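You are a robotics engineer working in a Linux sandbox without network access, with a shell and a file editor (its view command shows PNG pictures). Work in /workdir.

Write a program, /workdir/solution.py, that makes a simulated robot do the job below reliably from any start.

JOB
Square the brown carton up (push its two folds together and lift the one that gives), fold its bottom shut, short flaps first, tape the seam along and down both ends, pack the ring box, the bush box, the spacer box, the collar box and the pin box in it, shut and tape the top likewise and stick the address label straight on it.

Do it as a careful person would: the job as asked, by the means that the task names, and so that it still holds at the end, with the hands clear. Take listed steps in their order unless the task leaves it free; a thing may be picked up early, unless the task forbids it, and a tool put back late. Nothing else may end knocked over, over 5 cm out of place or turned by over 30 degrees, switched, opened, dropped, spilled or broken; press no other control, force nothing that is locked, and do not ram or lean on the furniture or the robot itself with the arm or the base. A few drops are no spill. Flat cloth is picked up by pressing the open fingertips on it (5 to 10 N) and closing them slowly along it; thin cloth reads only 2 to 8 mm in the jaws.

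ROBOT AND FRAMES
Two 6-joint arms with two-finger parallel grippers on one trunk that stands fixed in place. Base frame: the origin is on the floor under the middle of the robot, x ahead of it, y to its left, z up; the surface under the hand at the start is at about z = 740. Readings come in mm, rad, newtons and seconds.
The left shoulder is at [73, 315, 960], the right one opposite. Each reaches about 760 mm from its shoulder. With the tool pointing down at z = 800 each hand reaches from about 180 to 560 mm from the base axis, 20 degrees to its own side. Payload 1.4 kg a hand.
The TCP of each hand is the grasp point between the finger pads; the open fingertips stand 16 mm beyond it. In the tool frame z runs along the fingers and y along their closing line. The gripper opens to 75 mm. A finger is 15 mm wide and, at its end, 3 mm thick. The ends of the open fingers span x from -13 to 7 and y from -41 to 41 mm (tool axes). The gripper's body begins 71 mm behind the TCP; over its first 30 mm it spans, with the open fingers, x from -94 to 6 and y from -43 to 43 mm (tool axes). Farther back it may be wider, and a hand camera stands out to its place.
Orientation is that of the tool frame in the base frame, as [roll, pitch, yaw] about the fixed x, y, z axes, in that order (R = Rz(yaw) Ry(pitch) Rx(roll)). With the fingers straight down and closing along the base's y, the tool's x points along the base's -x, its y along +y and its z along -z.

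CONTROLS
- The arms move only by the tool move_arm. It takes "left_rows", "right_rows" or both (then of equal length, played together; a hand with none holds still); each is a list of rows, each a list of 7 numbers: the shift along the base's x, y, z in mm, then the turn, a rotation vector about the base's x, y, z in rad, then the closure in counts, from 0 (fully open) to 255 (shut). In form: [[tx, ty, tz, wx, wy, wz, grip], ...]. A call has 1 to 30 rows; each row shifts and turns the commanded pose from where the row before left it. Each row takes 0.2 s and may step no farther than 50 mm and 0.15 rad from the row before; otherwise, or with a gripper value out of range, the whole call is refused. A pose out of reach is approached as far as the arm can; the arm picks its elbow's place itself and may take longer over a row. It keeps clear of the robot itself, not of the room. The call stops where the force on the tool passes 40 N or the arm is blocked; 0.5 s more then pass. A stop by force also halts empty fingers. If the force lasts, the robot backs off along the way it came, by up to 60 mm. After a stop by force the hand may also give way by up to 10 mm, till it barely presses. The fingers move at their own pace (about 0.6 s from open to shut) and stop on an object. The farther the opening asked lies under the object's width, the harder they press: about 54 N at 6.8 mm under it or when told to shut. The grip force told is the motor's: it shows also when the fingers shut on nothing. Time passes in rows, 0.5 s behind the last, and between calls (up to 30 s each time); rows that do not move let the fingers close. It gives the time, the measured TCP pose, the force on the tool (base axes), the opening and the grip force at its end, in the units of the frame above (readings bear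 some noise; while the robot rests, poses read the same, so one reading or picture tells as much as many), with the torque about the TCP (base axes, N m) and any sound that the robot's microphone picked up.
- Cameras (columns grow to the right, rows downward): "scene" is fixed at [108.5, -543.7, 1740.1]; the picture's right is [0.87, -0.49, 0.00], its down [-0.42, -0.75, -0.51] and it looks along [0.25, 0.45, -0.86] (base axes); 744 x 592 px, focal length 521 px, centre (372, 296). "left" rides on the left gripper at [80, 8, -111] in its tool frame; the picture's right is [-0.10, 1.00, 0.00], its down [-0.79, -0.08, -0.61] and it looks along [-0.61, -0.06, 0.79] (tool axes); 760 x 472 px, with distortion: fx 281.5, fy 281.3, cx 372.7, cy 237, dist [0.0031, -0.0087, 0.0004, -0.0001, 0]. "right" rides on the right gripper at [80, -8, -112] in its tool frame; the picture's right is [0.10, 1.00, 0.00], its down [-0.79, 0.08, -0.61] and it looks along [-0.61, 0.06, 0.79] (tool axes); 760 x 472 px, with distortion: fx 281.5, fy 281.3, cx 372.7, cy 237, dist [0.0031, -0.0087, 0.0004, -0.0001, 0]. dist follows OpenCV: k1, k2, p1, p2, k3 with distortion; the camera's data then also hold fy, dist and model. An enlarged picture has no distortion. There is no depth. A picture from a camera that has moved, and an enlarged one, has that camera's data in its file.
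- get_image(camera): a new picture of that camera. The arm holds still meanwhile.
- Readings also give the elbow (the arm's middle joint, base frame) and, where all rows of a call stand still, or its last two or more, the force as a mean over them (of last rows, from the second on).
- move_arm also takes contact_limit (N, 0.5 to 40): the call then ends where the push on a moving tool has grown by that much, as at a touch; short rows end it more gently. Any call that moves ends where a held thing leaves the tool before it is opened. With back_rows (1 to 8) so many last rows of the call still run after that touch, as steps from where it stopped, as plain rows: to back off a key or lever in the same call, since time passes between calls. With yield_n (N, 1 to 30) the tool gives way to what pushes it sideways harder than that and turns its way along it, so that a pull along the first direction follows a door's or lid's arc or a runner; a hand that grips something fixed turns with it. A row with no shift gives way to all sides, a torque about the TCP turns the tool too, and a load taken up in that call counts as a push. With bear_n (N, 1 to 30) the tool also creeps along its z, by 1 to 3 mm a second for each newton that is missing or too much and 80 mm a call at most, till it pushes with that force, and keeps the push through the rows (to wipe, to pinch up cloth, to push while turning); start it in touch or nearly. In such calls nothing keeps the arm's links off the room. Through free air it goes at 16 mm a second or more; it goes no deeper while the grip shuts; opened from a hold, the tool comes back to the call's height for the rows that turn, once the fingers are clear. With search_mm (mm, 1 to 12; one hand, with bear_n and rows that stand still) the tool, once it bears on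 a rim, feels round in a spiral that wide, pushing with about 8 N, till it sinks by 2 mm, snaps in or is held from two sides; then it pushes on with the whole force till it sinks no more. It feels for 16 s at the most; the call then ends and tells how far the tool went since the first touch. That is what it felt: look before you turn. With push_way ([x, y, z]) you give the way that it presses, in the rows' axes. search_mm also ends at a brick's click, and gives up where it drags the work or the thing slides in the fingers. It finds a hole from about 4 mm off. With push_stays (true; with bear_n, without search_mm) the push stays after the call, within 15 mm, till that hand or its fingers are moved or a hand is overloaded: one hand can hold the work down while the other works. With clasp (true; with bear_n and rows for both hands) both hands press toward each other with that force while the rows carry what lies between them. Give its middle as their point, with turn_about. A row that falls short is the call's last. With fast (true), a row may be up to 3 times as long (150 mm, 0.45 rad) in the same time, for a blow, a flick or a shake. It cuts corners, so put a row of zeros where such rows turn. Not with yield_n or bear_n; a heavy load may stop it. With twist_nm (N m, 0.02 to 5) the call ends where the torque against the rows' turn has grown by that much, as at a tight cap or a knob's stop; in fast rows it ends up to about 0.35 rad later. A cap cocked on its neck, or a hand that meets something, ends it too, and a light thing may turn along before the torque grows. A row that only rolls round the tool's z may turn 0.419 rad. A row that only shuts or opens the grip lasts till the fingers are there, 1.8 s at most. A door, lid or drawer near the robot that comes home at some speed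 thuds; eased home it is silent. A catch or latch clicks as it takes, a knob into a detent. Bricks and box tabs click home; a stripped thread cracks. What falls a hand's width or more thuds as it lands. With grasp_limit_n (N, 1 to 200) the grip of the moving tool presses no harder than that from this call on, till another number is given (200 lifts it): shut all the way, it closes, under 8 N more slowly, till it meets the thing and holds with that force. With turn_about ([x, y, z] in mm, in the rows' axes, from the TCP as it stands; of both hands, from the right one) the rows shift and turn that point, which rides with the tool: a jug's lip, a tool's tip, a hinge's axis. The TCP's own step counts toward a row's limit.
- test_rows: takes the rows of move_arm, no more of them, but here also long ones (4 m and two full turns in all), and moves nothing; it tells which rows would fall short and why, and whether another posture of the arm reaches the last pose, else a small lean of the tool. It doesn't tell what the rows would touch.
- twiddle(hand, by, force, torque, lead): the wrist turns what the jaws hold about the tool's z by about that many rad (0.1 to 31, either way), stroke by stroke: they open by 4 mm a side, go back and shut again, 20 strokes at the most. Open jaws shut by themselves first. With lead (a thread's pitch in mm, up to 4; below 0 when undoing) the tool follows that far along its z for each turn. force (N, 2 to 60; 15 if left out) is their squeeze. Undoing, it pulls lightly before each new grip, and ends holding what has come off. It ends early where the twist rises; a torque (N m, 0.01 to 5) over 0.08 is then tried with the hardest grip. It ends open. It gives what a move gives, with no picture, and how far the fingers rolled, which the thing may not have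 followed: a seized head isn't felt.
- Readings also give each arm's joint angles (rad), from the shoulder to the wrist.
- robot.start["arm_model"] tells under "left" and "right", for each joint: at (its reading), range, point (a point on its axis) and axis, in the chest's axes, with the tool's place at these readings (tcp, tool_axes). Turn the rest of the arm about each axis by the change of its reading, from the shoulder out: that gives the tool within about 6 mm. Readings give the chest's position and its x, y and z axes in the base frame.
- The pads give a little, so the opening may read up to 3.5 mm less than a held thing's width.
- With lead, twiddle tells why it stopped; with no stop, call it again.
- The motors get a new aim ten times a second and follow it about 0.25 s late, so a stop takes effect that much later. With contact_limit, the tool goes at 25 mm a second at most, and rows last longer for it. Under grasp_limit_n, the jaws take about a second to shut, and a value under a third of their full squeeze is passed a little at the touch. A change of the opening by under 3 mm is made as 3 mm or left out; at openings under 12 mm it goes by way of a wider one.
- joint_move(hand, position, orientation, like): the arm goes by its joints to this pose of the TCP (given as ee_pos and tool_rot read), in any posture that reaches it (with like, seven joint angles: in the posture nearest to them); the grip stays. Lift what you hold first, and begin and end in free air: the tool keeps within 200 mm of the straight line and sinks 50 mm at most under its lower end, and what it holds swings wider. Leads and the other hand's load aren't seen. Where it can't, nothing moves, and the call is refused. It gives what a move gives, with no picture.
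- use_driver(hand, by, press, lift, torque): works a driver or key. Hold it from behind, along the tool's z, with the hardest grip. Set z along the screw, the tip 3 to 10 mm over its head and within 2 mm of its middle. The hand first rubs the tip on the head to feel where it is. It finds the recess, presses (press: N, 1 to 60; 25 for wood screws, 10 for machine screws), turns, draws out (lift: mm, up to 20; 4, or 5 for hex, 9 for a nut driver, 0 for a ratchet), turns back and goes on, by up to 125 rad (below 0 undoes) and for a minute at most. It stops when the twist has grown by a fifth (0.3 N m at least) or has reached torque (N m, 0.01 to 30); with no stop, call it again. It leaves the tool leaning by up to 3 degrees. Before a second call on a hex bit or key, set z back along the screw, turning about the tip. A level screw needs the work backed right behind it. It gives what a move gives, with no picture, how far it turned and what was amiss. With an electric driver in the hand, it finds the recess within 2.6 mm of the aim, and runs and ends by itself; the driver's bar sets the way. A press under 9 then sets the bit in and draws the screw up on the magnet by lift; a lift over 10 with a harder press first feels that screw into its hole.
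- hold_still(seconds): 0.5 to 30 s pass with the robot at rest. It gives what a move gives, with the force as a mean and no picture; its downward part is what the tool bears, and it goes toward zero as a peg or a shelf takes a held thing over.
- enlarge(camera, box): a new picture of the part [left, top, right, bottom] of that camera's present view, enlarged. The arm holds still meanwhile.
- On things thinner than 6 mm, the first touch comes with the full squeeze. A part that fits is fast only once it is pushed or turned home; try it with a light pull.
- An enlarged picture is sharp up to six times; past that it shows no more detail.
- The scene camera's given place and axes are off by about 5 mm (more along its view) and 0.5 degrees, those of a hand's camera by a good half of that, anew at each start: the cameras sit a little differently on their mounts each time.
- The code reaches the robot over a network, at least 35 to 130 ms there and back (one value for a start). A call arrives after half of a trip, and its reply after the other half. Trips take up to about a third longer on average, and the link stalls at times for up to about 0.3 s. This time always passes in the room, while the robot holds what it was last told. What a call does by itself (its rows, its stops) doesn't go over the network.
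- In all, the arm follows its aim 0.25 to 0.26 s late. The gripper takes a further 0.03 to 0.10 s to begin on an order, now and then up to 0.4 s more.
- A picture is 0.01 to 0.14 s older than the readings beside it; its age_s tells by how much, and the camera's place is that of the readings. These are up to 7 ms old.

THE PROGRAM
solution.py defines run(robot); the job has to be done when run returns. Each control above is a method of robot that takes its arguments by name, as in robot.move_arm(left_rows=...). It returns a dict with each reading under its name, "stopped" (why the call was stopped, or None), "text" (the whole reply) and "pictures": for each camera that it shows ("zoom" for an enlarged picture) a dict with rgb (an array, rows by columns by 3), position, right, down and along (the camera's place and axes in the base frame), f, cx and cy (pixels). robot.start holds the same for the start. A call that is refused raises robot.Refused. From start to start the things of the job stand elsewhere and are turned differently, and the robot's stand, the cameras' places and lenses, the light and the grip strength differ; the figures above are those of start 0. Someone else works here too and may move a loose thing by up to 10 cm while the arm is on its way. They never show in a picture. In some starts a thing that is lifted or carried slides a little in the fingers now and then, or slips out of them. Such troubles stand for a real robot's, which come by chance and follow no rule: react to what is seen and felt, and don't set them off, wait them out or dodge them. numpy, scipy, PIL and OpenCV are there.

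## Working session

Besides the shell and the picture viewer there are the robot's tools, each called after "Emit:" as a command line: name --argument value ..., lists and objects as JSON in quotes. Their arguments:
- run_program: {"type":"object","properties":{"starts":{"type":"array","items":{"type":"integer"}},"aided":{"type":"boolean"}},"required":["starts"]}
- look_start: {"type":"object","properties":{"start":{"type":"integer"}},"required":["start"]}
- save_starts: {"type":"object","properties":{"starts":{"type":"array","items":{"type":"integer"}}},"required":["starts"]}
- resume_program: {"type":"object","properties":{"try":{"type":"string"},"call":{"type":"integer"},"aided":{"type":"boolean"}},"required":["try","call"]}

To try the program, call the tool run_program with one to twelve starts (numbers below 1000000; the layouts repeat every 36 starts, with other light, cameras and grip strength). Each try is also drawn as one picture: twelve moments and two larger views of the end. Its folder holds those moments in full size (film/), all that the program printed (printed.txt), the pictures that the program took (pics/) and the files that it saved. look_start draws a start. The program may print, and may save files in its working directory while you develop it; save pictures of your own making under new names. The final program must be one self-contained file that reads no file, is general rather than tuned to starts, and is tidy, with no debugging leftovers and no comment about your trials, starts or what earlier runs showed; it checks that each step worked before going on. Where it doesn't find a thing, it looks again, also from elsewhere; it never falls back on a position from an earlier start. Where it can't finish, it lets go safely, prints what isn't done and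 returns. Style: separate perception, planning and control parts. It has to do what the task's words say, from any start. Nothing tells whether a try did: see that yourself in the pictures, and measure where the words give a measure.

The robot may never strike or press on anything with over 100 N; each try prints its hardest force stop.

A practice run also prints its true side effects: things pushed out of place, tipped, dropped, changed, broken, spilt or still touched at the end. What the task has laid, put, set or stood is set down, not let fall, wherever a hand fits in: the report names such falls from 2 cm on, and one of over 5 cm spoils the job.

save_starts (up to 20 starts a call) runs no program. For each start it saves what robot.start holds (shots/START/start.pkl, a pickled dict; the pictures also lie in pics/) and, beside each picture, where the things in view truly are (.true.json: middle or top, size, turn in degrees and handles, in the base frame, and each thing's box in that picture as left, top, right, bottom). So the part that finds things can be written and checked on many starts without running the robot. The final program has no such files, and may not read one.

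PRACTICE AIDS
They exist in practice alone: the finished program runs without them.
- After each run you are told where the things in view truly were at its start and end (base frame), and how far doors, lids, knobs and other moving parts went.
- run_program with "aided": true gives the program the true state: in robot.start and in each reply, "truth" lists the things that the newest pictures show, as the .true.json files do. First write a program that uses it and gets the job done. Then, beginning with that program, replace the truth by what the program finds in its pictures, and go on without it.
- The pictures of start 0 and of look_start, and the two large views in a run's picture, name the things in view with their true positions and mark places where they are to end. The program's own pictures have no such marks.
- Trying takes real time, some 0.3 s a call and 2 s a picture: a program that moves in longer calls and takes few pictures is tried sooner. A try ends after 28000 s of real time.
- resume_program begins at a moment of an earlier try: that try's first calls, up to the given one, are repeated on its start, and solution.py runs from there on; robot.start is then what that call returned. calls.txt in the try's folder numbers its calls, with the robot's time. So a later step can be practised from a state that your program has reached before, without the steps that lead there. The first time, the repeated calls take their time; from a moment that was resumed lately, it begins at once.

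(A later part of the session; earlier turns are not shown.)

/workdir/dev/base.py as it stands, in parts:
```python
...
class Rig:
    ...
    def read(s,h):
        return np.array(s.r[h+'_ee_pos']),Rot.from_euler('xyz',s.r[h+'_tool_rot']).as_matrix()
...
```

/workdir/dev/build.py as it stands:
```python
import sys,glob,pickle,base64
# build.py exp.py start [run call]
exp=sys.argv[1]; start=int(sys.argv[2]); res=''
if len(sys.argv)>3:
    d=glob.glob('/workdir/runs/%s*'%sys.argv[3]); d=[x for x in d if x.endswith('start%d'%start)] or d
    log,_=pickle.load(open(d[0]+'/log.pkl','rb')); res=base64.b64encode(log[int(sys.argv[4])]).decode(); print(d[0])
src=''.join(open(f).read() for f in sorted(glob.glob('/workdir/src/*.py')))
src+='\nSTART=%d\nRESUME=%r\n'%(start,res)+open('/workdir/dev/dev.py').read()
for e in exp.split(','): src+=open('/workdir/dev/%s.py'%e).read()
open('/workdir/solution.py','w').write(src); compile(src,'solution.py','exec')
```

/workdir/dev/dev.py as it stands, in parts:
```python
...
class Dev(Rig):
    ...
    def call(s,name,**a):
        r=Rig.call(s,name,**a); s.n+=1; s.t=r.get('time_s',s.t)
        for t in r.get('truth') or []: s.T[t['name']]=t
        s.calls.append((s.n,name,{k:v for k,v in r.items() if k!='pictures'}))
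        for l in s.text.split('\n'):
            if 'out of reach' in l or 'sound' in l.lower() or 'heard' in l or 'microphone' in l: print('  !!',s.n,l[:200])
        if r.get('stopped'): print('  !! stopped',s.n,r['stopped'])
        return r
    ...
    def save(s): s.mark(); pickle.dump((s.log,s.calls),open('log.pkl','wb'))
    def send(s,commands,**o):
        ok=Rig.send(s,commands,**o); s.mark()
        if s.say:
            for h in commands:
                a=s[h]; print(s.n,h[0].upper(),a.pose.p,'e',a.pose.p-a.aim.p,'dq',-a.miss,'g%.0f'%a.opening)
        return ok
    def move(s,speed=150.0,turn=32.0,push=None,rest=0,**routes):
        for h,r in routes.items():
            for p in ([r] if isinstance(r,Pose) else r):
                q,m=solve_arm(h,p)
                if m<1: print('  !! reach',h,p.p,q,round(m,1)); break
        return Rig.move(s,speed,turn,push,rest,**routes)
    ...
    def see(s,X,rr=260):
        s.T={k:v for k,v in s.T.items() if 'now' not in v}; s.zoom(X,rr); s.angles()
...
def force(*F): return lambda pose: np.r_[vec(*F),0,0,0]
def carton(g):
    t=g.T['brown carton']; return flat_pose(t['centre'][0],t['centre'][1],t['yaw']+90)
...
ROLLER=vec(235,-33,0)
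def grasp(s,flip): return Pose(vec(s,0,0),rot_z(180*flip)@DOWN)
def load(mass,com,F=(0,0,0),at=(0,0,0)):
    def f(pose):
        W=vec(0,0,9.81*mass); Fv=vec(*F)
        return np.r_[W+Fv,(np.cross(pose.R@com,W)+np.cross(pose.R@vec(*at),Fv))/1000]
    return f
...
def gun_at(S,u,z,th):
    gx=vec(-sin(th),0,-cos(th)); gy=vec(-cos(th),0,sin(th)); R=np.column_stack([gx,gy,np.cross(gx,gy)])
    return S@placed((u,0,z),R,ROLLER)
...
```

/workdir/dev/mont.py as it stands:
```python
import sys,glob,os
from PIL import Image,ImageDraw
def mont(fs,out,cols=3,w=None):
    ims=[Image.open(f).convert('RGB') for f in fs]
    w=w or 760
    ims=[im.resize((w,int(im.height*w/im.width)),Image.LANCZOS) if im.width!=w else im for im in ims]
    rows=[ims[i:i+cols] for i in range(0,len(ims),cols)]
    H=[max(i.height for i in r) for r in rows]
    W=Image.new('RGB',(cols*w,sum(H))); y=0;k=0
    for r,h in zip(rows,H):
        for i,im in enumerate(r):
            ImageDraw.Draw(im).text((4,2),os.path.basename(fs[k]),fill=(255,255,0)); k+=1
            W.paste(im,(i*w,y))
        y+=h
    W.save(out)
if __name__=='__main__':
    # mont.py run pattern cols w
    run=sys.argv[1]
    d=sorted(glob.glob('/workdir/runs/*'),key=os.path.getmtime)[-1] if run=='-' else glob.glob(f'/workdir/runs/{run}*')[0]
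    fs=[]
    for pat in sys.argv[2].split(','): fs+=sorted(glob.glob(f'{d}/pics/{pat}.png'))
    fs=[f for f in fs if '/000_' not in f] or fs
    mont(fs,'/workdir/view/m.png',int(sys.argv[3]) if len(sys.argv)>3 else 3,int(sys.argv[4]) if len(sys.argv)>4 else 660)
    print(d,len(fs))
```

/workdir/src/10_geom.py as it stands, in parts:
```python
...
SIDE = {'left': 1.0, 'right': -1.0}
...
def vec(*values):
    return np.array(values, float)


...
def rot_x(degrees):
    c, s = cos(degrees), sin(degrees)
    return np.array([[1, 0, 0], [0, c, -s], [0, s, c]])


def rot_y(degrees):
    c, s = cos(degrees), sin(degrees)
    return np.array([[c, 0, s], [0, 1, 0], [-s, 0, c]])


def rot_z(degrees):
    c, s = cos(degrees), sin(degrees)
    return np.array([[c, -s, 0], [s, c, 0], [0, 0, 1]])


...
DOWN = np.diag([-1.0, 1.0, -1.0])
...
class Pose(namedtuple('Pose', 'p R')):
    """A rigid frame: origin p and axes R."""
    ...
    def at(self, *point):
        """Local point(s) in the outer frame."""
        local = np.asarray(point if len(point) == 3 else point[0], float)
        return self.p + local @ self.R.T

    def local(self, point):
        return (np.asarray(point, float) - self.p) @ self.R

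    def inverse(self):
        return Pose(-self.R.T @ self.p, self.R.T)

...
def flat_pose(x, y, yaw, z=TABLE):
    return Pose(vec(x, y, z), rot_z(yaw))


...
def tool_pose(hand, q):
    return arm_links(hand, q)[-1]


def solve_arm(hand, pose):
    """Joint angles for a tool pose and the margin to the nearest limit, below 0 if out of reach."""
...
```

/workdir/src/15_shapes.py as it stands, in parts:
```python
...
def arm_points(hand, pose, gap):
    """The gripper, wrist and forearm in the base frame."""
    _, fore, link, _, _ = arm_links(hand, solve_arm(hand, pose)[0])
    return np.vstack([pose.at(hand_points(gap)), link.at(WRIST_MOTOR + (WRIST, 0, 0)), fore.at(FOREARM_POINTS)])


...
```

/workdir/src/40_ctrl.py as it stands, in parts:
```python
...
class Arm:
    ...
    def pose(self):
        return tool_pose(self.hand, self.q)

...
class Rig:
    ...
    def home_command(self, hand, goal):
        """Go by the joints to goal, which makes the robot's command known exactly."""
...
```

Emit:
resume_program --try "021_start6" --call 23 --aided true

```text
start 6: the program ran to its end; ended at 66 s after 31 calls; force stops 1, the hardest at 40 N; side effects: order carton left is still touched; order gun is still touched; picture: runs/022_start6/film.png
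truly, at the start (base frame, mm): brown carton middle [502.0, 14.0, 742.0], turned -88.0 degrees; ring box middle [533.0, 234.0, 760.0], turned -174.0 degrees; brown carton inside top [457.0, 13.0, 828.0], turned -88.0 degrees; bush box middle [364.0, 417.0, 757.0], turned -82.0 degrees; spacer box middle [357.0, 302.0, 755.0], turned 174.0 degrees; collar box middle [513.0, 358.0, 756.0], turned 44.0 degrees; pin box middle [321.0, -524.0, 754.0], turned 103.0 degrees; address label middle [632.0, 310.0, 815.0], turned -103.0 degrees; red tape gun middle [484.0, -373.0, 769.0], turned -3.0 degrees; brown carton right bottom flap middle [417.0, -193.0, 745.0], turned to -0.0 degrees (shut 90.0, open 0.0); brown carton back bottom flap middle [412.0, -158.0, 752.0], turned to 0.0 degrees (shut 90.0, open 0.0); delivery note pad middle [530.0, 470.0, 746.0], turned -93.0 degrees; twine spool middle [610.0, -570.0, 785.0], turned -90.0 degrees; brown carton back wall middle [506.0, -156.0, 752.0], turned to 178.0 degrees (shut 90.0, open 0.0); brown carton right top flap middle [597.0, -188.0, 745.0], turned to -0.0 degrees (shut 90.0, open 0.0)
truly, at the end (base frame, mm): brown carton middle [502.0, 14.0, 742.0], turned -89.0 degrees; ring box middle [533.0, 234.0, 760.0], turned -174.0 degrees; brown carton inside top [457.0, 12.0, 828.0], turned -89.0 degrees; bush box middle [364.0, 417.0, 757.0], turned -82.0 degrees; spacer box middle [357.0, 302.0, 755.0], turned 174.0 degrees; collar box middle [513.0, 358.0, 756.0], turned 44.0 degrees; pin box middle [321.0, -524.0, 754.0], turned 103.0 degrees; address label middle [632.0, 310.0, 815.0], turned -103.0 degrees; brown carton left wall middle [501.0, 49.0, 749.0], turned to 2.0 degrees (shut 90.0, open 0.0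); red tape gun middle [479.0, -189.0, 838.0], turned 104.0 degrees; brown carton left bottom flap middle [411.0, 46.0, 749.0], turned to 0.0 degrees (shut 90.0, open 0.0); brown carton front bottom flap middle [408.0, 11.0, 742.0], turned to 0.1 degrees (shut 90.0, open 0.0); brown carton left top flap middle [591.0, 51.0, 749.0], turned to 0.0 degrees (shut 90.0, open 0.0); brown carton back wall middle [506.0, -156.0, 752.0], turned to 178.0 degrees (shut 90.0, open 0.0); brown carton right bottom flap middle [417.0, -194.0, 745.0], turned to -0.0 degrees (shut 90.0, open 0.0); brown carton front top flap middle [596.0, 16.0, 742.0], turned to 0.1 degrees (shut 90.0, open 0.0)
truly, parts that move: brown carton right bottom flap turns from 90 (shut) to 0 (open) degrees: -0 at the start, -0 to -0 on the way, -0 at the end; brown carton back bottom flap turns from 90 (shut) to 0 (open) degrees: 0 at the start, 0 to 0 on the way, 0 at the end; brown carton back wall turns from 90 (shut) to 0 (open) degrees: 178 at the start, 178 to 178 on the way, 178 at the end; brown carton right top flap turns from 90 (shut) to 0 (open) degrees: -0 at the start, -0 to -0 on the way, -0 at the end; brown carton back top flap turns from 90 (shut) to 0 (open) degrees: 0 at the start, 0 to 0 on the way, 0 at the end; brown carton front bottom flap turns from 90 (shut) to 0 (open) degrees: 0 at the start, 0 to 0.1 on the way, 0.1 at the end; brown carton left bottom flap turns from 90 (shut) to 0 (open) degrees: 0 at the start, 0 to 0 on the way, 0 at the end; brown carton right wall turns from 90 (shut) to 0 (open) degrees: 2 at the start, 2 to 2 on the way, 2 at the end
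502.0, 14.0, 742.0] [240.0, 101.0, 4.0] -88.0 0
   roller [-8.7  2.3 10.4] F [-3.7 -4.9  3.4]
   gun {'centre': [482.0, -129.0, 914.0], 'yaw': -84.0, 'tilt': 90, 'foot_top_z': [751.0, 1077.0], 'handles': [[479.0, -93.0, 1002.0]]} []
45 R [475.9 -55.1 956.8] e [ 0.3 -5.4 -2.1] dq [-0.4 -0.2  0.4  0.6  0.2 -1.1] g22
   #46 bb=0 fb=0 lb=0 ft=0 lt=0 bw=178 lw=2 [502.0, 14.0, 742.0] [240.0, 101.0, 4.0] -88.0 0
   roller [39.5  2.1 10. ] F [-4.3 -5.9  3.9]
   gun {'centre': [479.0, -80.0, 914.0], 'yaw': -85.0, 'tilt': 90, 'foot_top_z': [751.0, 1077.0], 'handles': [[476.0, -44.0, 1002.0]]} []
== mark 46 laid t 57.8
47 R [ 483.  -149.3  932.1] e [-1.  -3.5 -1.1] dq [ 0.   0.   0.4 -0.4  0.7 -1.2] g22
   #48 bb=0 fb=0 lb=0 ft=0 lt=0 bw=178 lw=2 [502.0, 14.0, 742.0] [240.0, 101.0, 4.0] -89.0 0
   roller [43.2  0.2  8.9] F [0.4 0.1 5. ]
   gun {'centre': [484.0, -144.0, 883.0], 'yaw': 93.0, 'tilt': 91, 'foot_top_z': [718.0, 1049.0], 'handles': [[484.0, -158.0, 977.0]]} []
  !! reach right [ 489.4 -207.3  877. ] [  10.1   40.6  152.1 -102.7   95.1   45. ] -14.7
49 R [ 502.  -205.2  875.4] e [12.6  2.  -1.6] dq [ 0.1 -5.1 -2.8 12.3  0.2 -0.5] g22
   #50 fb=0 lb=0 ft=0 lt=0 bw=178 lw=2 rw=2 [502.0, 14.0, 742.0] [240.0, 101.0, 4.0] -89.0 0
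   roller [49.3 -4.4  8.4] F [ 0.9 -0.7 31.8]
   gun {'centre': [501.0, -176.0, 840.0], 'yaw': 98.0, 'tilt': 87, 'foot_top_z': [686.0, 994.0], 'handles': [[509.0, -229.0, 918.0]]} []
  !! reach right [ 490.9 -224.1  849.9] [   5.4   51.1  149.5 -110.6   90.4   55. ] -22.6
  !! stopped 51 stopped in row 4 (right hand): the force on the tool passed its limit at 40 N (the readings are from after the stop); the commanded pose is now the measured one
51 R [ 514.2 -214.6  879. ] e [0. 0. 0.] dq [-0.  0. -0. -0. -0. -0.] g22
   #52 fb=0 lb=0 ft=0 lt=0 bw=178 lw=2 rw=2 [502.0, 14.0, 742.0] [240.0, 101.0, 4.0] -88.0 0
   roller [ 49.8 -21.6  28.5] F [ 5.  -0.5 -0.9]
   gun {'centre': [507.0, -183.0, 840.0], 'yaw': 102.0, 'tilt': 84, 'foot_top_z': [692.0, 988.0], 'handles': [[523.0, -243.0, 912.0]]} []
  !! reach right [ 490.9 -224.1  895.9] [  5.4  36.3 153.1 -99.4  90.4  55. ] -11.4
53 R [ 488.7 -226.6  874.6] e [ -2.2  -2.5 -21.3] dq [ 0.1 -2.1 -0.1  9.   1.2  0.8] g22
   #54 fb=0 lb=0 rb=-0 lt=0 bw=178 lw=2 rw=2 [502.0, 14.0, 742.0] [240.0, 101.0, 4.0] -89.0 0
   roller [48.8  8.5 41.2] F [ 4.8  2.3 -2. ]
   gun {'centre': [479.0, -189.0, 838.0], 'yaw': 104.0, 'tilt': 81, 'foot_top_z': [698.0, 977.0], 'handles': [[498.0, -255.0, 903.0]]} []
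```

```bash
cd /workdir; cut -c1-220 runs/022_start6/printed.txt | head -60; python3 dev/mont.py 022 '*zoom' 4 480
```

```text
24 R [ 337.  -289.9  767.3] e [-2.8  0.4 -1.7] dq [ 0.1  0.1  0.4 -0.1 -0.1 -0.2] g50
25 R [ 345.1 -289.8  770.2] e [5.2 0.5 1.2] dq [-0.2  0.  -0.4 -0.5 -0.1 -0.1] g50
26 R [ 334.2 -291.5  767.5] e [-5.6 -1.2 -1.5] dq [-0.1  0.   0.5  0.5 -0.1 -0.2] g50
27 R [ 333.9 -291.6  767.3] e [-5.9 -1.3 -1.7] dq [-0.1  0.   0.5  0.5 -0.1 -0.3] g22
   #28 bb=0 fb=0 rb=-0 bt=0 rt=-0 bw=178 rw=2 [502.0, 14.0, 742.0] [240.0, 101.0, 4.0] -88.0 0
   gun {'centre': [369.0, -332.0, 769.0], 'yaw': -70.0, 'tilt': 0, 'foot_top_z': [740.0, 798.0], 'handles': [[322.0, -249.0, 769.0]]} []
29 R [ 336.3 -289.6  914.7] e [-3.5  0.7 -4.3] dq [-0.1  0.3  0.6 -0.  -0.6  0. ] g22
   #30 bb=0 fb=0 rb=-0 bt=0 rt=-0 bw=178 rw=2 [502.0, 14.0, 742.0] [240.0, 101.0, 4.0] -88.0 0
   gun {'centre': [367.0, -330.0, 915.0], 'yaw': -71.0, 'tilt': 1, 'foot_top_z': [884.0, 946.0], 'handles': [[320.0, -248.0, 916.0]]} []
31 R [ 487.3 -179.2 1011.3] e [ 0.4 -0.  -5.6] dq [-0.2  0.3 -0.2  1.4 -0.5 -0.3] g22
31 L [490.9 100.9 816.2] e [0.9 1.7 3.1] dq [-0.1 -0.9  0.7 -0.5  0.4 -0.4] g75
32 L [494.4  99.2 817.4] e [4.4 0.1 4.3] dq [-0.  -0.7  0.  -0.7  0.4  0.3] g0
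33 R [ 486.7 -179.8 1013.6] e [-0.3 -0.6 -3.2] dq [ 0.1  0.2 -0.   0.5  0.3 -0.1] g22
34 R [ 487.2 -178.6 1016.8] e [ 0.3  0.6 -0. ] dq [ 0.1  0.2 -0.  -0.3 -0.  -0.1] g22
   #35 fb=0 lb=0 ft=0 lt=0 bw=178 lw=2 [502.0, 14.0, 742.0] [240.0, 101.0, 4.0] -88.0 0
   gun {'centre': [489.0, -202.0, 971.0], 'yaw': -84.0, 'tilt': 90, 'foot_top_z': [809.0, 1134.0], 'handles': [[486.0, -168.0, 1060.0]]} []
[ 487.6 -179.1  824. ] [ 5.8  1.6 -4. ]
36 L [473.7 111.5 755.4] e [-16.3  12.3  -9.7] dq [-0.3 -0.1  1.8  2.5  2.5 -0.2] g0
== mark 36 ready t 49.1
37 R [ 486.3 -176.4  959.9] e [-0.7  2.8  1. ] dq [ 0.2 -0.3 -0.   0.3 -0.4 -0.2] g22
   #38 fb=0 lb=0 ft=0 lt=0 bw=178 lw=2 rw=2 [502.0, 14.0, 742.0] [240.0, 101.0, 4.0] -88.0 0
   roller [-77.8   0.4  13. ] F [ 2.  -0.5  2.4]
   gun {'centre': [490.0, -200.0, 916.0], 'yaw': -82.0, 'tilt': 90, 'foot_top_z': [753.0, 1079.0], 'handles': [[486.0, -166.0, 1005.0]]} []
39 R [ 484.1 -177.5  956.6] e [-2.8  1.7 -2.3] dq [ 0.2 -0.   0.6 -0.4 -0.4 -0.3] g22
   #40 fb=0 lb=0 ft=0 lt=0 bw=178 lw=2 rw=2 [502.0, 14.0, 742.0] [240.0, 101.0, 4.0] -88.0 0
   roller [-79.2   3.3   9.8] F [1.5 0.4 4.6]
   gun {'centre': [487.0, -201.0, 914.0], 'yaw': -82.0, 'tilt': 90, 'foot_top_z': [751.0, 1076.0], 'handles': [[483.0, -167.0, 1002.0]]} []
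41 R [ 483.2 -152.9  956.5] e [-1.1 -3.6 -2.3] dq [-0.2 -0.   0.4  0.   0.2 -0.9] g22
   #42 bb=0 fb=0 lb=0 ft=0 lt=0 bw=178 lw=2 [502.0, 14.0, 742.0] [240.0, 101.0, 4.0] -88.0 0
   roller [-56.9   2.7   9.7] F [-3.8 -5.4  3.7]
   gun {'centre': [486.0, -178.0, 914.0], 'yaw': -84.0, 'tilt': 90, 'foot_top_z': [751.0, 1077.0], 'handles': [[483.0, -143.0, 1002.0]]} []
43 R [ 479.4 -103.8  957.2] e [-0.6 -4.3 -1.7] dq [-0.2 -0.2  0.4  0.3  0.3 -1.1] g22
   #44 bb=0 fb=0 lb=0 ft=0 lt=0 bw=178 lw=2 [502.0, 14.0, 742.0] [240.0, 101.0, 4.0] -88.0 0
   roller [-8.7  2.3 10.4] F [-3.7 -4.9  3.4]
   gun {'centre': [482.0, -129.0, 914.0], 'yaw': -84.0, 'tilt': 90, 'foot_top_z': [751.0, 1077.0], 'handles': [[479.0, -93.0, 1002.0]]} []
45 R [475.9 -55.1 956.8] e [ 0.3 -5.4 -2.1] dq [-0.4 -0.2  0.4  0.6  0.2 -1.1] g22
   #46 bb=0 fb=0 lb=0 ft=0 lt=0 bw=178 lw=2 [502.0, 14.0, 742.0] [240.0, 101.0, 4.0] -88.0 0
   roller [39.5  2.1 10. ] F [-4.3 -5.9  3.9]
   gun {'centre': [479.0, -80.0, 914.0], 'yaw': -85.0, 'tilt': 90, 'foot_top_z': [751.0, 1077.0], 'handles': [[476.0, -44.0, 1002.0]]} []
== mark 46 laid t 57.8
47 R [ 483.  -149.3  932.1] e [-1.  -3.5 -1.1] dq [ 0.   0.   0.4 -0.4  0.7 -1.2] g22
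   #48 bb=0 fb=0 lb=0 ft=0 lt=0 bw=178 lw=2 [502.0, 14.0, 742.0] [240.0, 101.0, 4.0] -89.0 0
   roller [43.2  0.2  8.9] F [0.4 0.1 5. ]
   gun {'centre': [484.0, -144.0, 883.0], 'yaw': 93.0, 'tilt': 91, 'foot_top_z': [718.0, 1049.0], 'handles': [[484.0, -158.0, 977.0]]} []
  !! reach right [ 489.4 -207.3  877. ] [  10.1   40.6  152.1 -102.7   95.1   45. ] -14.7
49 R [ 502.  -205.2  875.4] e [12.6  2.  -1.6] dq [ 0.1 -5.1 -2.8 12.3  0.2 -0.5] g22
   #50 fb=0 lb=0 ft=0 lt=0 bw=178 lw=2 rw=2 [502.0, 14.0, 742.0] [240.0, 101.0, 4.0] -89.0 0
   roller [49.3 -4.4  8.4] F [ 0.9 -0.7 31.8]
   gun {'centre': [501.0, -176.0, 840.0], 'yaw': 98.0, 'tilt': 87, 'foot_top_z': [686.0, 994.0], 'handles': [[509.0, -229.0, 918.0]]} []
  !! reach right [ 490.9 -224.1  849.9] [   5.4   51.1  149.5 -110.6   90.4   55. ] -22.6
  !! stopped 51 stopped in row 4 (right hand): the force on the tool passed its limit at 40 N (the readings are from after the stop); the commanded pose is now the measured one
51 R [ 514.2 -214.6  879. ] e [0. 0. 0.] dq [-0.  0. -0. -0. -0. -0.] g22
   #52 fb=0 lb=0 ft=0 lt=0 bw=178 lw=2 rw=2 [502.0, 14.0, 742.0] [240.0, 101.0, 4.0] -88.0 0
   roller [ 49.8 -21.6  28.5] F [ 5.  -0.5 -0.9]
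   gun {'centre': [507.0, -183.0, 840.0], 'yaw': 102.0, 'tilt': 84, 'foot_top_z': [692.0, 988.0], 'handles': [[523.0, -243.0, 912.0]]} []
  !! reach right [ 490.9 -224.1  895.9] [  5.4  36.3 153.1 -99.4  90.4  55. ] -11.4
53 R [ 488.7 -226.6  874.6] e [ -2.2  -2.5 -21.3] dq [ 0.1 -2.1 -0.1  9.   1.2  0.8] g22
   #54 fb=0 lb=0 rb=-0 lt=0 bw=178 lw=2 rw=2 [502.0, 14.0, 742.0] [240.0, 101.0, 4.0] -89.0 0
   roller [48.8  8.5 41.2] F [ 4.8  2.3 -2. ]
   gun {'centre': [479.0, -189.0, 838.0], 'yaw': 104.0, 'tilt': 81, 'foot_top_z': [698.0, 977.0], 'handles': [[498.0, -255.0, 903.0]]} []
/workdir/runs/022_start6 12
```

View /workdir/view/m.png

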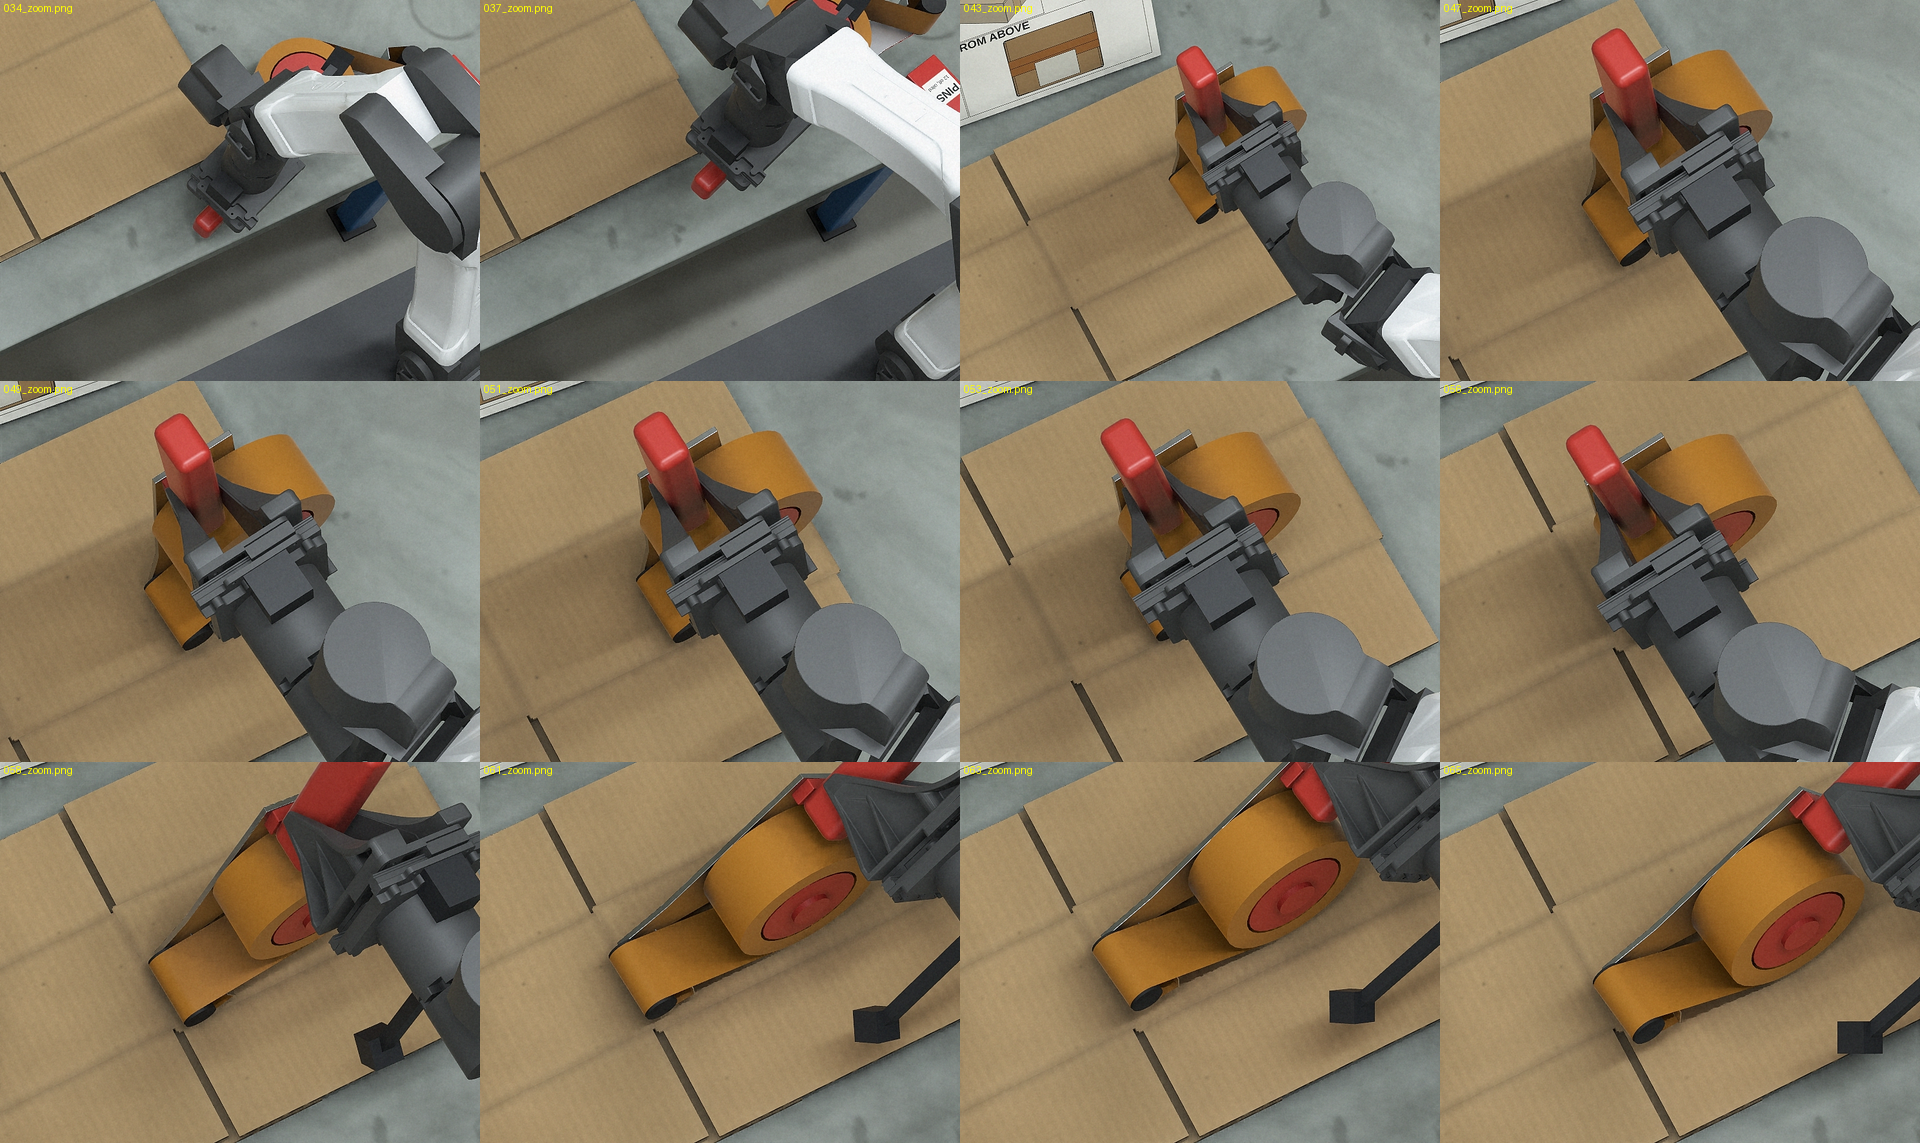

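```bash
cd /workdir; python3 -c "
from PIL import Image
a=Image.open('runs/022_start6/pics/065_zoom.png'); print(a.size)
fs=['058','061','063','065']
W=Image.new('RGB',(1600,1200))
for i,f in enumerate(fs):
    a=Image.open('runs/022_start6/pics/%s_zoom.png'%f); w,h=a.size
    W.paste(a.crop((int(.2*w),int(.4*h),int(.7*w),int(.87*h))).resize((800,600),Image.LANCZOS),(i%2*800,i//2*600))
W.save('view/a.png')"; python3 - <<'E'
import pickle
log,calls=pickle.load(open('/workdir/runs/022_start6/log.pkl','rb'))
for n,name,r in calls:
    if n in (39,41,42): print(n,r['text'][:1500]); print([ (t['name']) for t in r.get('truth') or []])
E
```

```text
(744, 592)
39 time_s: 52.1
left_ee_pos: [475.1, 112.3, 761.2]
left_tool_rot: [-2.593, -0.068, -3.105]
left_force: [-6.4, 2.8, 11.3]
left_moment: [0.05, 0.02, -0.01]
left_finger_gap: 0.0
left_grasp_force: 41.3
left_joint angles: [0.211, 1.042, 0.0, 1.264, 0.754, 1.025, 0.288]
left_elbow: [302.0, 248.1, 1092.9]
right_ee_pos: [483.6, -172.0, 960.0]
right_tool_rot: [-1.567, 1.447, -1.463]
right_force: [1.5, 0.4, 4.6]
right_moment: [0.14, 0.07, -0.02]
right_finger_gap: 21.8
right_grasp_force: 54.5
right_joint angles: [0.422, 0.213, 0.0, 2.615, -1.258, 1.888, -0.124]
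right_elbow: [128.8, -269.0, 1217.9]
right joints allow a turn about the tool's z of: [1.745, -1.745]
chest position: [-0.2, -0.0, 960.0]
chest axes: [[1.0, 0.0, 0.0002], [0.0, 1.0, 0.0], [-0.0002, 0.0, 1.0]]
['brown carton', 'ring box', 'brown carton inside', 'bush box', 'spacer box', 'collar box', 'pin box', 'address label', 'brown carton left wall', 'red tape gun', 'brown carton left bottom flap', 'brown carton front bottom flap', 'brown carton left top flap', 'brown carton front top flap', 'brown carton back wall', 'brown carton right wall']
41 time_s: 53.7
left_ee_pos: [475.2, 112.3, 761.1]
left_tool_rot: [-2.593, -0.068, -3.105]
left_force: [-5.4, 3.9, 11.6]
left_moment: [0.05, 0.05, 0.05]
left_finger_gap: 0.0
left_grasp_force: 41.2
left_joint angles: [0.209, 1.042, 0.0, 1.264, 0.752, 1.025, 0.288]
left_elbow: [303.0, 247.8, 1093.0]
right_ee_pos: [482.5, -148.0, 959.6]
right_tool_rot: [-1.588, 1.435, -1.503]
right_force: [-3.8, -5.4, 3.7]
right_moment: [0.11, -0.02, 0.08]
right_finger_gap: 21.8
right_grasp_force: 53.9
right_joint angles: [0.511, 0.243, 0.0, 2.567, -1.237, 1.995, -0.134]
right_elbow: [132.9, -259.0, 1216.1]
right joints allow a turn about the tool's z of: [2.094, -1.92]
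chest position: [-0.2, -0.0, 960.0]
chest axes: [[1.0, 0.0, 0.0002], [0.0, 1.0, 0.0], [-0.0002, 0.0, 1.0]]
['brown carton', 'ring box', 'brown carton inside', 'bush box', 'spacer box', 'collar box', 'pin box', 'address label', 'brown carton left wall', 'red tape gun', 'brown carton left bottom flap', 'brown carton front bottom flap', 'brown carton left top flap', 'brown carton front top flap', 'brown carton back wall', 'brown carton back bottom flap']
42 4.28 times; it has an f, cx and cy of its own
['brown carton', 'ring box', 'brown carton inside', 'bush box', 'spacer box', 'collar box', 'pin box', 'address label', 'brown carton left wall', 'red tape gun', 'brown carton left bottom flap', 'brown carton front bottom flap', 'brown carton left top flap', 'brown carton front top flap', 'brown carton back wall', 'brown carton back bottom flap']
```

View /workdir/view/a.png

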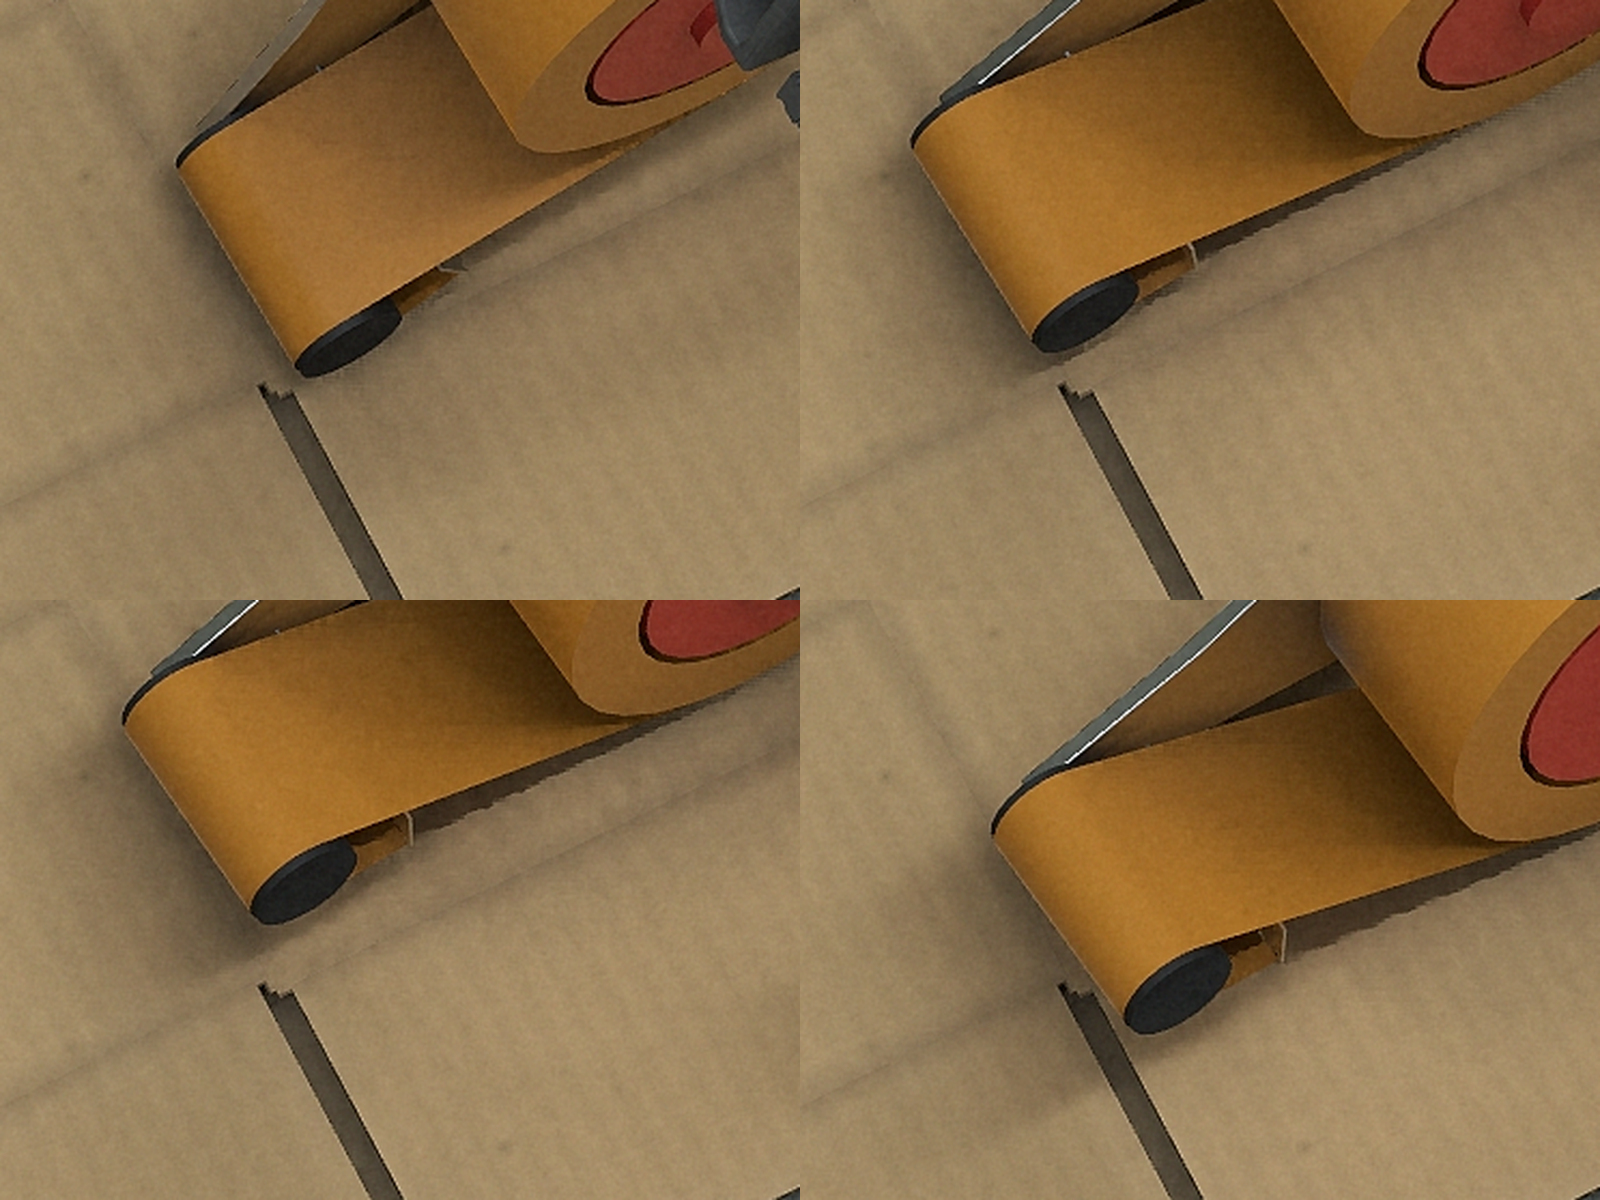

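```bash
cd /workdir; ls runs/022_start6/film; cat > dev/e23.py <<'E'
@guarded
def run(g):
    Gp=grasp(45,1); K=carton(g)
    com=Gp.inverse().at(100,15,0); tip=Gp.inverse().at(ROLLER)
    W=lambda *F: {'right':load(0.4,com,F or (0,0,0),tip)}
    S=flat_pose(480,-100,95,754)
    def go(u,z,th,*F,see=1):
        g.move(50,push=W(*F),right=gun_at(S,u,z,th)@Gp); print('   roller',S.local(g['right'].pose.at(tip)),'F',g['right'].force)
        if see: g.see(S.at(u-40,0,10),110)
    go(50,12,40,0,0,-6); go(50,60,40); go(-80,60,40)
    go(-80,12,40,0,0,-6,see=0); go(-80,12,40,0,0,-16); go(-50,12,40,0,0,-16); go(0,12,40,0,0,-16); go(0,50,40)
E
python3 dev/build.py e23 6 022 46
```

```text
00_0s.png
01_7s.png
02_12s.png
03_20s.png
04_29s.png
05_34s.png
06_40s.png
07_45s.png
08_51s.png
09_58s.png
10_63s.png
11_66s.png
/workdir/runs/022_start6
```

Emit:
resume_program --try "022_start6" --call 46 --aided true

```text
start 6: the program ran to its end; ended at 75 s after 15 calls; force stops 0; side effects: order carton left is still touched; order gun is still touched; picture: runs/023_start6/film.png
truly, at the start (base frame, mm): brown carton middle [502.0, 14.0, 742.0], turned -88.0 degrees; ring box middle [533.0, 234.0, 760.0], turned -174.0 degrees; brown carton inside top [457.0, 13.0, 828.0], turned -88.0 degrees; bush box middle [364.0, 417.0, 757.0], turned -82.0 degrees; spacer box middle [357.0, 302.0, 755.0], turned 174.0 degrees; collar box middle [513.0, 358.0, 756.0], turned 44.0 degrees; pin box middle [321.0, -524.0, 754.0], turned 103.0 degrees; address label middle [632.0, 310.0, 815.0], turned -103.0 degrees; red tape gun middle [484.0, -373.0, 769.0], turned -3.0 degrees; brown carton right bottom flap middle [417.0, -193.0, 745.0], turned to -0.0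 degrees (shut 90.0, open 0.0); brown carton back bottom flap middle [412.0, -158.0, 752.0], turned to 0.0 degrees (shut 90.0, open 0.0); delivery note pad middle [530.0, 470.0, 746.0], turned -93.0 degrees; twine spool middle [610.0, -570.0, 785.0], turned -90.0 degrees; brown carton back wall middle [506.0, -156.0, 752.0], turned to 178.0 degrees (shut 90.0, open 0.0); brown carton right top flap middle [597.0, -188.0, 745.0], turned to -0.0 degrees (shut 90.0, open 0.0)
truly, at the end (base frame, mm): brown carton middle [502.0, 13.0, 742.0], turned -89.0 degrees; ring box middle [533.0, 234.0, 760.0], turned -174.0 degrees; brown carton inside top [457.0, 12.0, 828.0], turned -89.0 degrees; bush box middle [364.0, 417.0, 757.0], turned -82.0 degrees; spacer box middle [357.0, 302.0, 755.0], turned 174.0 degrees; collar box middle [513.0, 358.0, 756.0], turned 44.0 degrees; pin box middle [321.0, -524.0, 754.0], turned 103.0 degrees; address label middle [632.0, 310.0, 815.0], turned -103.0 degrees; brown carton left wall middle [501.0, 48.0, 748.0], turned to 2.0 degrees (shut 90.0, open 0.0); red tape gun middle [476.0, -49.0, 944.0], turned -85.0 degrees; brown carton left bottom flap middle [411.0, 46.0, 748.0], turned to 0.0 degrees (shut 90.0, open 0.0); brown carton front bottom flap middle [408.0, 11.0, 742.0], turned to 0.1 degrees (shut 90.0, open 0.0); brown carton left top flap middle [591.0, 51.0, 748.0], turned to 0.0 degrees (shut 90.0, open 0.0); brown carton front top flap middle [596.0, 16.0, 742.0], turned to 0.0 degrees (shut 90.0, open 0.0); label feeder middle [657.0, 305.0, 777.0], turned -103.0 degrees; brown carton back wall middle [506.0, -157.0, 752.0], turned to 178.0 degrees (shut 90.0, open 0.0)
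truly, parts that move: brown carton right bottom flap turns from 90 (shut) to 0 (open) degrees: -0 at the start, -0 to -0 on the way, -0 at the end; brown carton back bottom flap turns from 90 (shut) to 0 (open) degrees: 0 at the start, 0 to 0 on the way, 0 at the end; brown carton back wall turns from 90 (shut) to 0 (open) degrees: 178 at the start, 178 to 178 on the way, 178 at the end; brown carton right top flap turns from 90 (shut) to 0 (open) degrees: -0 at the start, -0 to -0 on the way, -0 at the end; brown carton right wall turns from 90 (shut) to 0 (open) degrees: 2 at the start, 2 to 2 on the way, 2 at the end; brown carton back top flap turns from 90 (shut) to 0 (open) degrees: 0 at the start, 0 to 0 on the way, 0 at the end; brown carton front bottom flap turns from 90 (shut) to 0 (open) degrees: 0 at the start, 0 to 0.1 on the way, 0.1 at the end; brown carton left wall turns from 90 (shut) to 0 (open) degrees: 2 at the start, 2 to 2 on the way, 2 at the end
47 R [467.3  45.9 932.5] e [ 0.1 -0.4 -0.2] dq [-0.1 -0.2  0.5 -0.7 -0.3  1.5] g22
   roller [54.9 -0.9  8.8] F [-3.1 -6.5  3.2]
   #48 fb=0 lb=0 ft=0 lt=0 bw=178 lw=2 [502.0, 14.0, 742.0] [240.0, 101.0, 4.0] -89.0 0
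49 R [466.9  46.  973.4] e [-0.3 -0.3 -7.4] dq [ 0.   1.1  0.5 -1.9  0.1  0.1] g22
   roller [50.7 -0.  52.1] F [-0.5 -1.9 -9.3]
   #50 fb=0 lb=0 ft=0 lt=0 bw=178 lw=2 [502.0, 14.0, 742.0] [240.0, 101.0, 4.0] -89.0 0
51 R [478.8 -81.6 977. ] e [ 0.3  1.6 -3.7] dq [ 0.1  1.   0.  -1.1 -0.1 -0.5] g22
   roller [-79.6  -1.1  57. ] F [ 4.4  6.7 -7.2]
   #52 bb=0 fb=0 lb=0 ft=0 lt=0 bw=178 lw=2 [502.0, 13.0, 742.0] [240.0, 101.0, 4.0] -89.0 0
53 R [473.8 -82.7 928.3] e [-4.8  0.5 -4.5] dq [ 0.3 -0.2  1.   0.2 -0.3  0.4] g22
   roller [-79.6   5.8   7.8] F [-1.9  0.3  5.5]
54 R [473.8 -82.3 926.1] e [-4.7  0.9 -6.7] dq [ 0.3  0.3  1.  -0.3 -0.4  0.4] g22
   roller [-79.2   5.6   5.6] F [-0.5  0.7 12.6]
   #55 bb=0 fb=0 lb=0 ft=0 lt=0 bw=178 lw=2 [502.0, 13.0, 742.0] [240.0, 101.0, 4.0] -89.0 0
56 R [476.1 -61.5 923.1] e [ 0.2 -8.2 -9.6] dq [-0.5  0.6  0.2  1.3  1.1 -0.1] g22
   roller [-62.4   7.8   5. ] F [-1.1 -5.1 11.3]
   #57 bb=0 fb=0 lb=0 ft=0 lt=0 bw=178 lw=2 [502.0, 13.0, 742.0] [240.0, 101.0, 4.0] -89.0 0
58 R [471.3 -14.7 920.2] e [ -0.3 -11.2 -12.5] dq [-0.5  0.6  0.7  1.5  1.2 -0.8] g22
   roller [-19.1   9.8   4.6] F [-1.6 -6.7 12.2]
   #59 bb=0 fb=0 lb=0 ft=0 lt=0 bw=178 lw=2 [502.0, 13.0, 742.0] [240.0, 101.0, 4.0] -89.0 0
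60 R [471.4  -4.5 970.4] e [-0.2 -1.  -0.4] dq [ 0.1  0.5 -0.  -1.3  0.9  0.5] g22
   roller [ 2.3 -0.1 47.7] F [-1.1 -1.2 -8.5]
   #61 fb=0 lb=0 ft=0 lt=0 bw=178 lw=2 [502.0, 13.0, 742.0] [240.0, 101.0, 4.0] -89.0 0
```

```bash
cd /workdir; python3 dev/mont.py 023 '*zoom' 4 480
```

```text
/workdir/runs/023_start6 8
```

View /workdir/view/m.png

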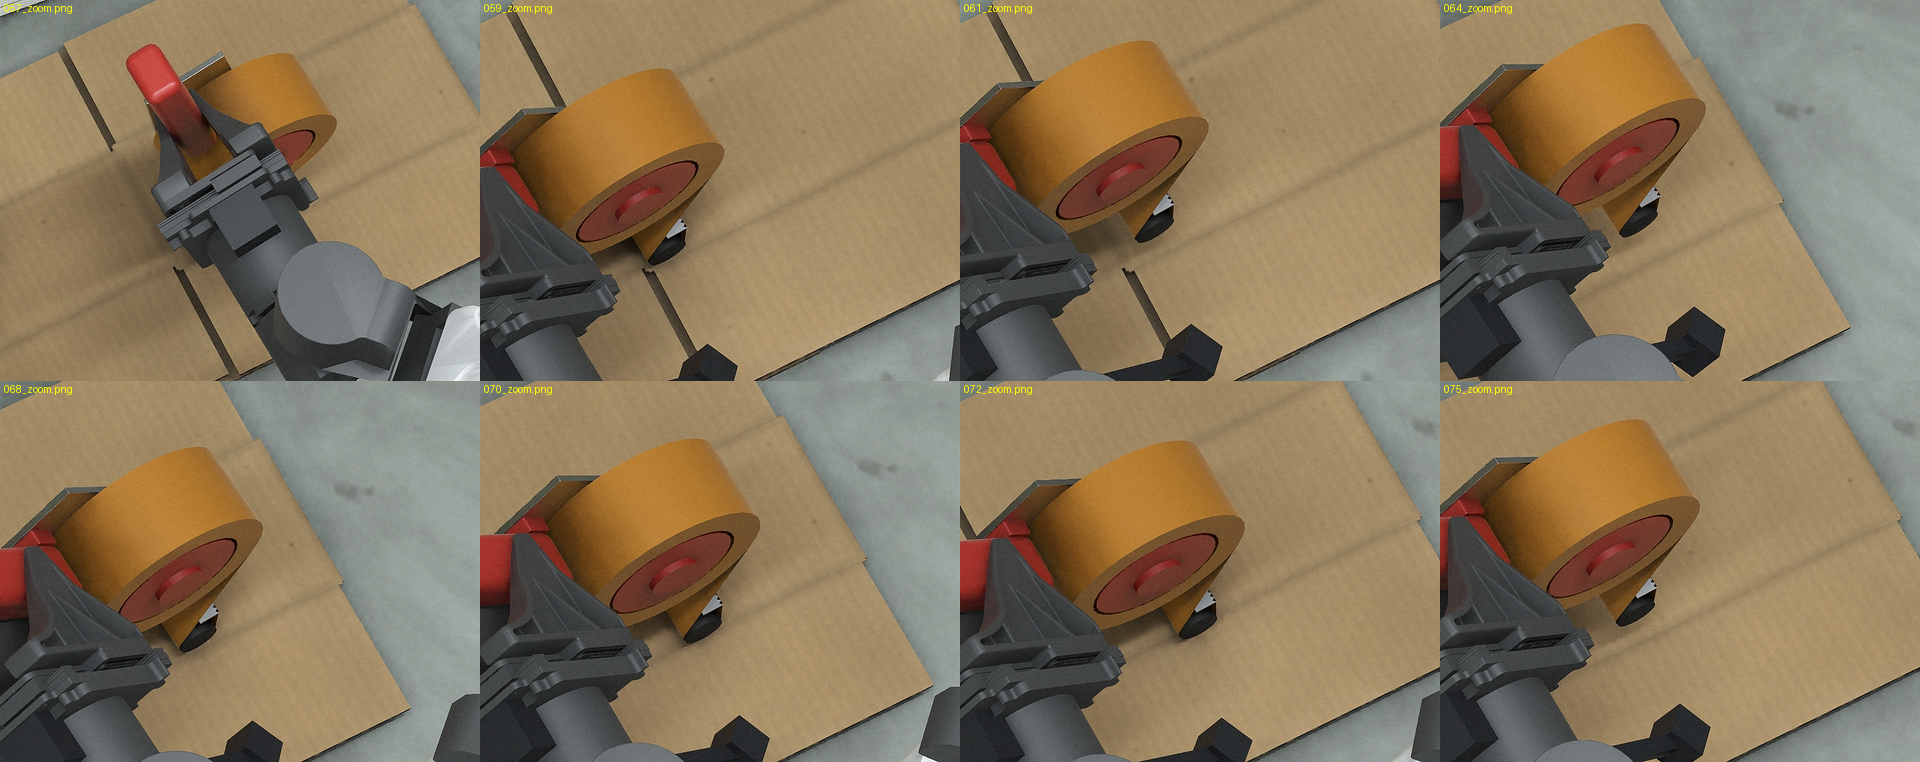

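```bash
cd /workdir; cat > dev/e24.py <<'E'
@guarded
def run(g):
    g.say=False
    rng=np.random.default_rng(1); D=[]
    for h in SIDE: g.home_command(h,g[h].pose)
    cur={h:solve_arm(h,g[h].sent)[0] for h in SIDE}
    def go(Q,n,kind):
        cm={h:[tool_pose(h,cur[h]+(Q[h]-cur[h])*s) for s in (np.interp(np.arange(1,n+1)/n,[0,.7,1],[0,.85,1]))] for h in SIDE}
        ok=g.send(cm)
        for h in SIDE: D.append((h,kind,cur[h].copy(),Q[h].copy(),g[h].read.copy(),g[h].force.copy())); cur[h]=Q[h]
        if not ok:
            print('stop',g.stopped)
            for h in SIDE: g.home_command(h,g[h].pose); cur[h]=solve_arm(h,g[h].sent)[0]
    for k in range(14):
        Q={}
        for h,s in SIDE.items():
            while 1:
                P=Pose(vec(rng.uniform(280,560),s*rng.uniform(130,450),rng.uniform(900,1020)),rot_x(rng.uniform(-30,30))@rot_y(-rng.uniform(0,70))@rot_z(rng.uniform(-60,60))@DOWN)
                q,m=solve_arm(h,P)
                if m>12 and arm_points(h,P,75)[:,2].min()>870: break
            Q[h]=q
        n=int(max(np.abs(Q[h]-cur[h]).max() for h in SIDE)/6)+4
        go(Q,n,'big')
        for i in range(5):
            go({h:cur[h]+rng.uniform(-1,1,6)*vec(1.2,2.5,2.5,2.5,2,2) for h in SIDE},2,'small')
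        g.call('hold_still',seconds=2)
        for h in SIDE: D.append((h,'hold',cur[h].copy(),cur[h].copy(),g[h].read.copy(),g[h].force.copy()))
    pickle.dump(D,open('fr.pkl','wb'))
E
python3 dev/build.py e24 -1
```

```text
(no output)
```

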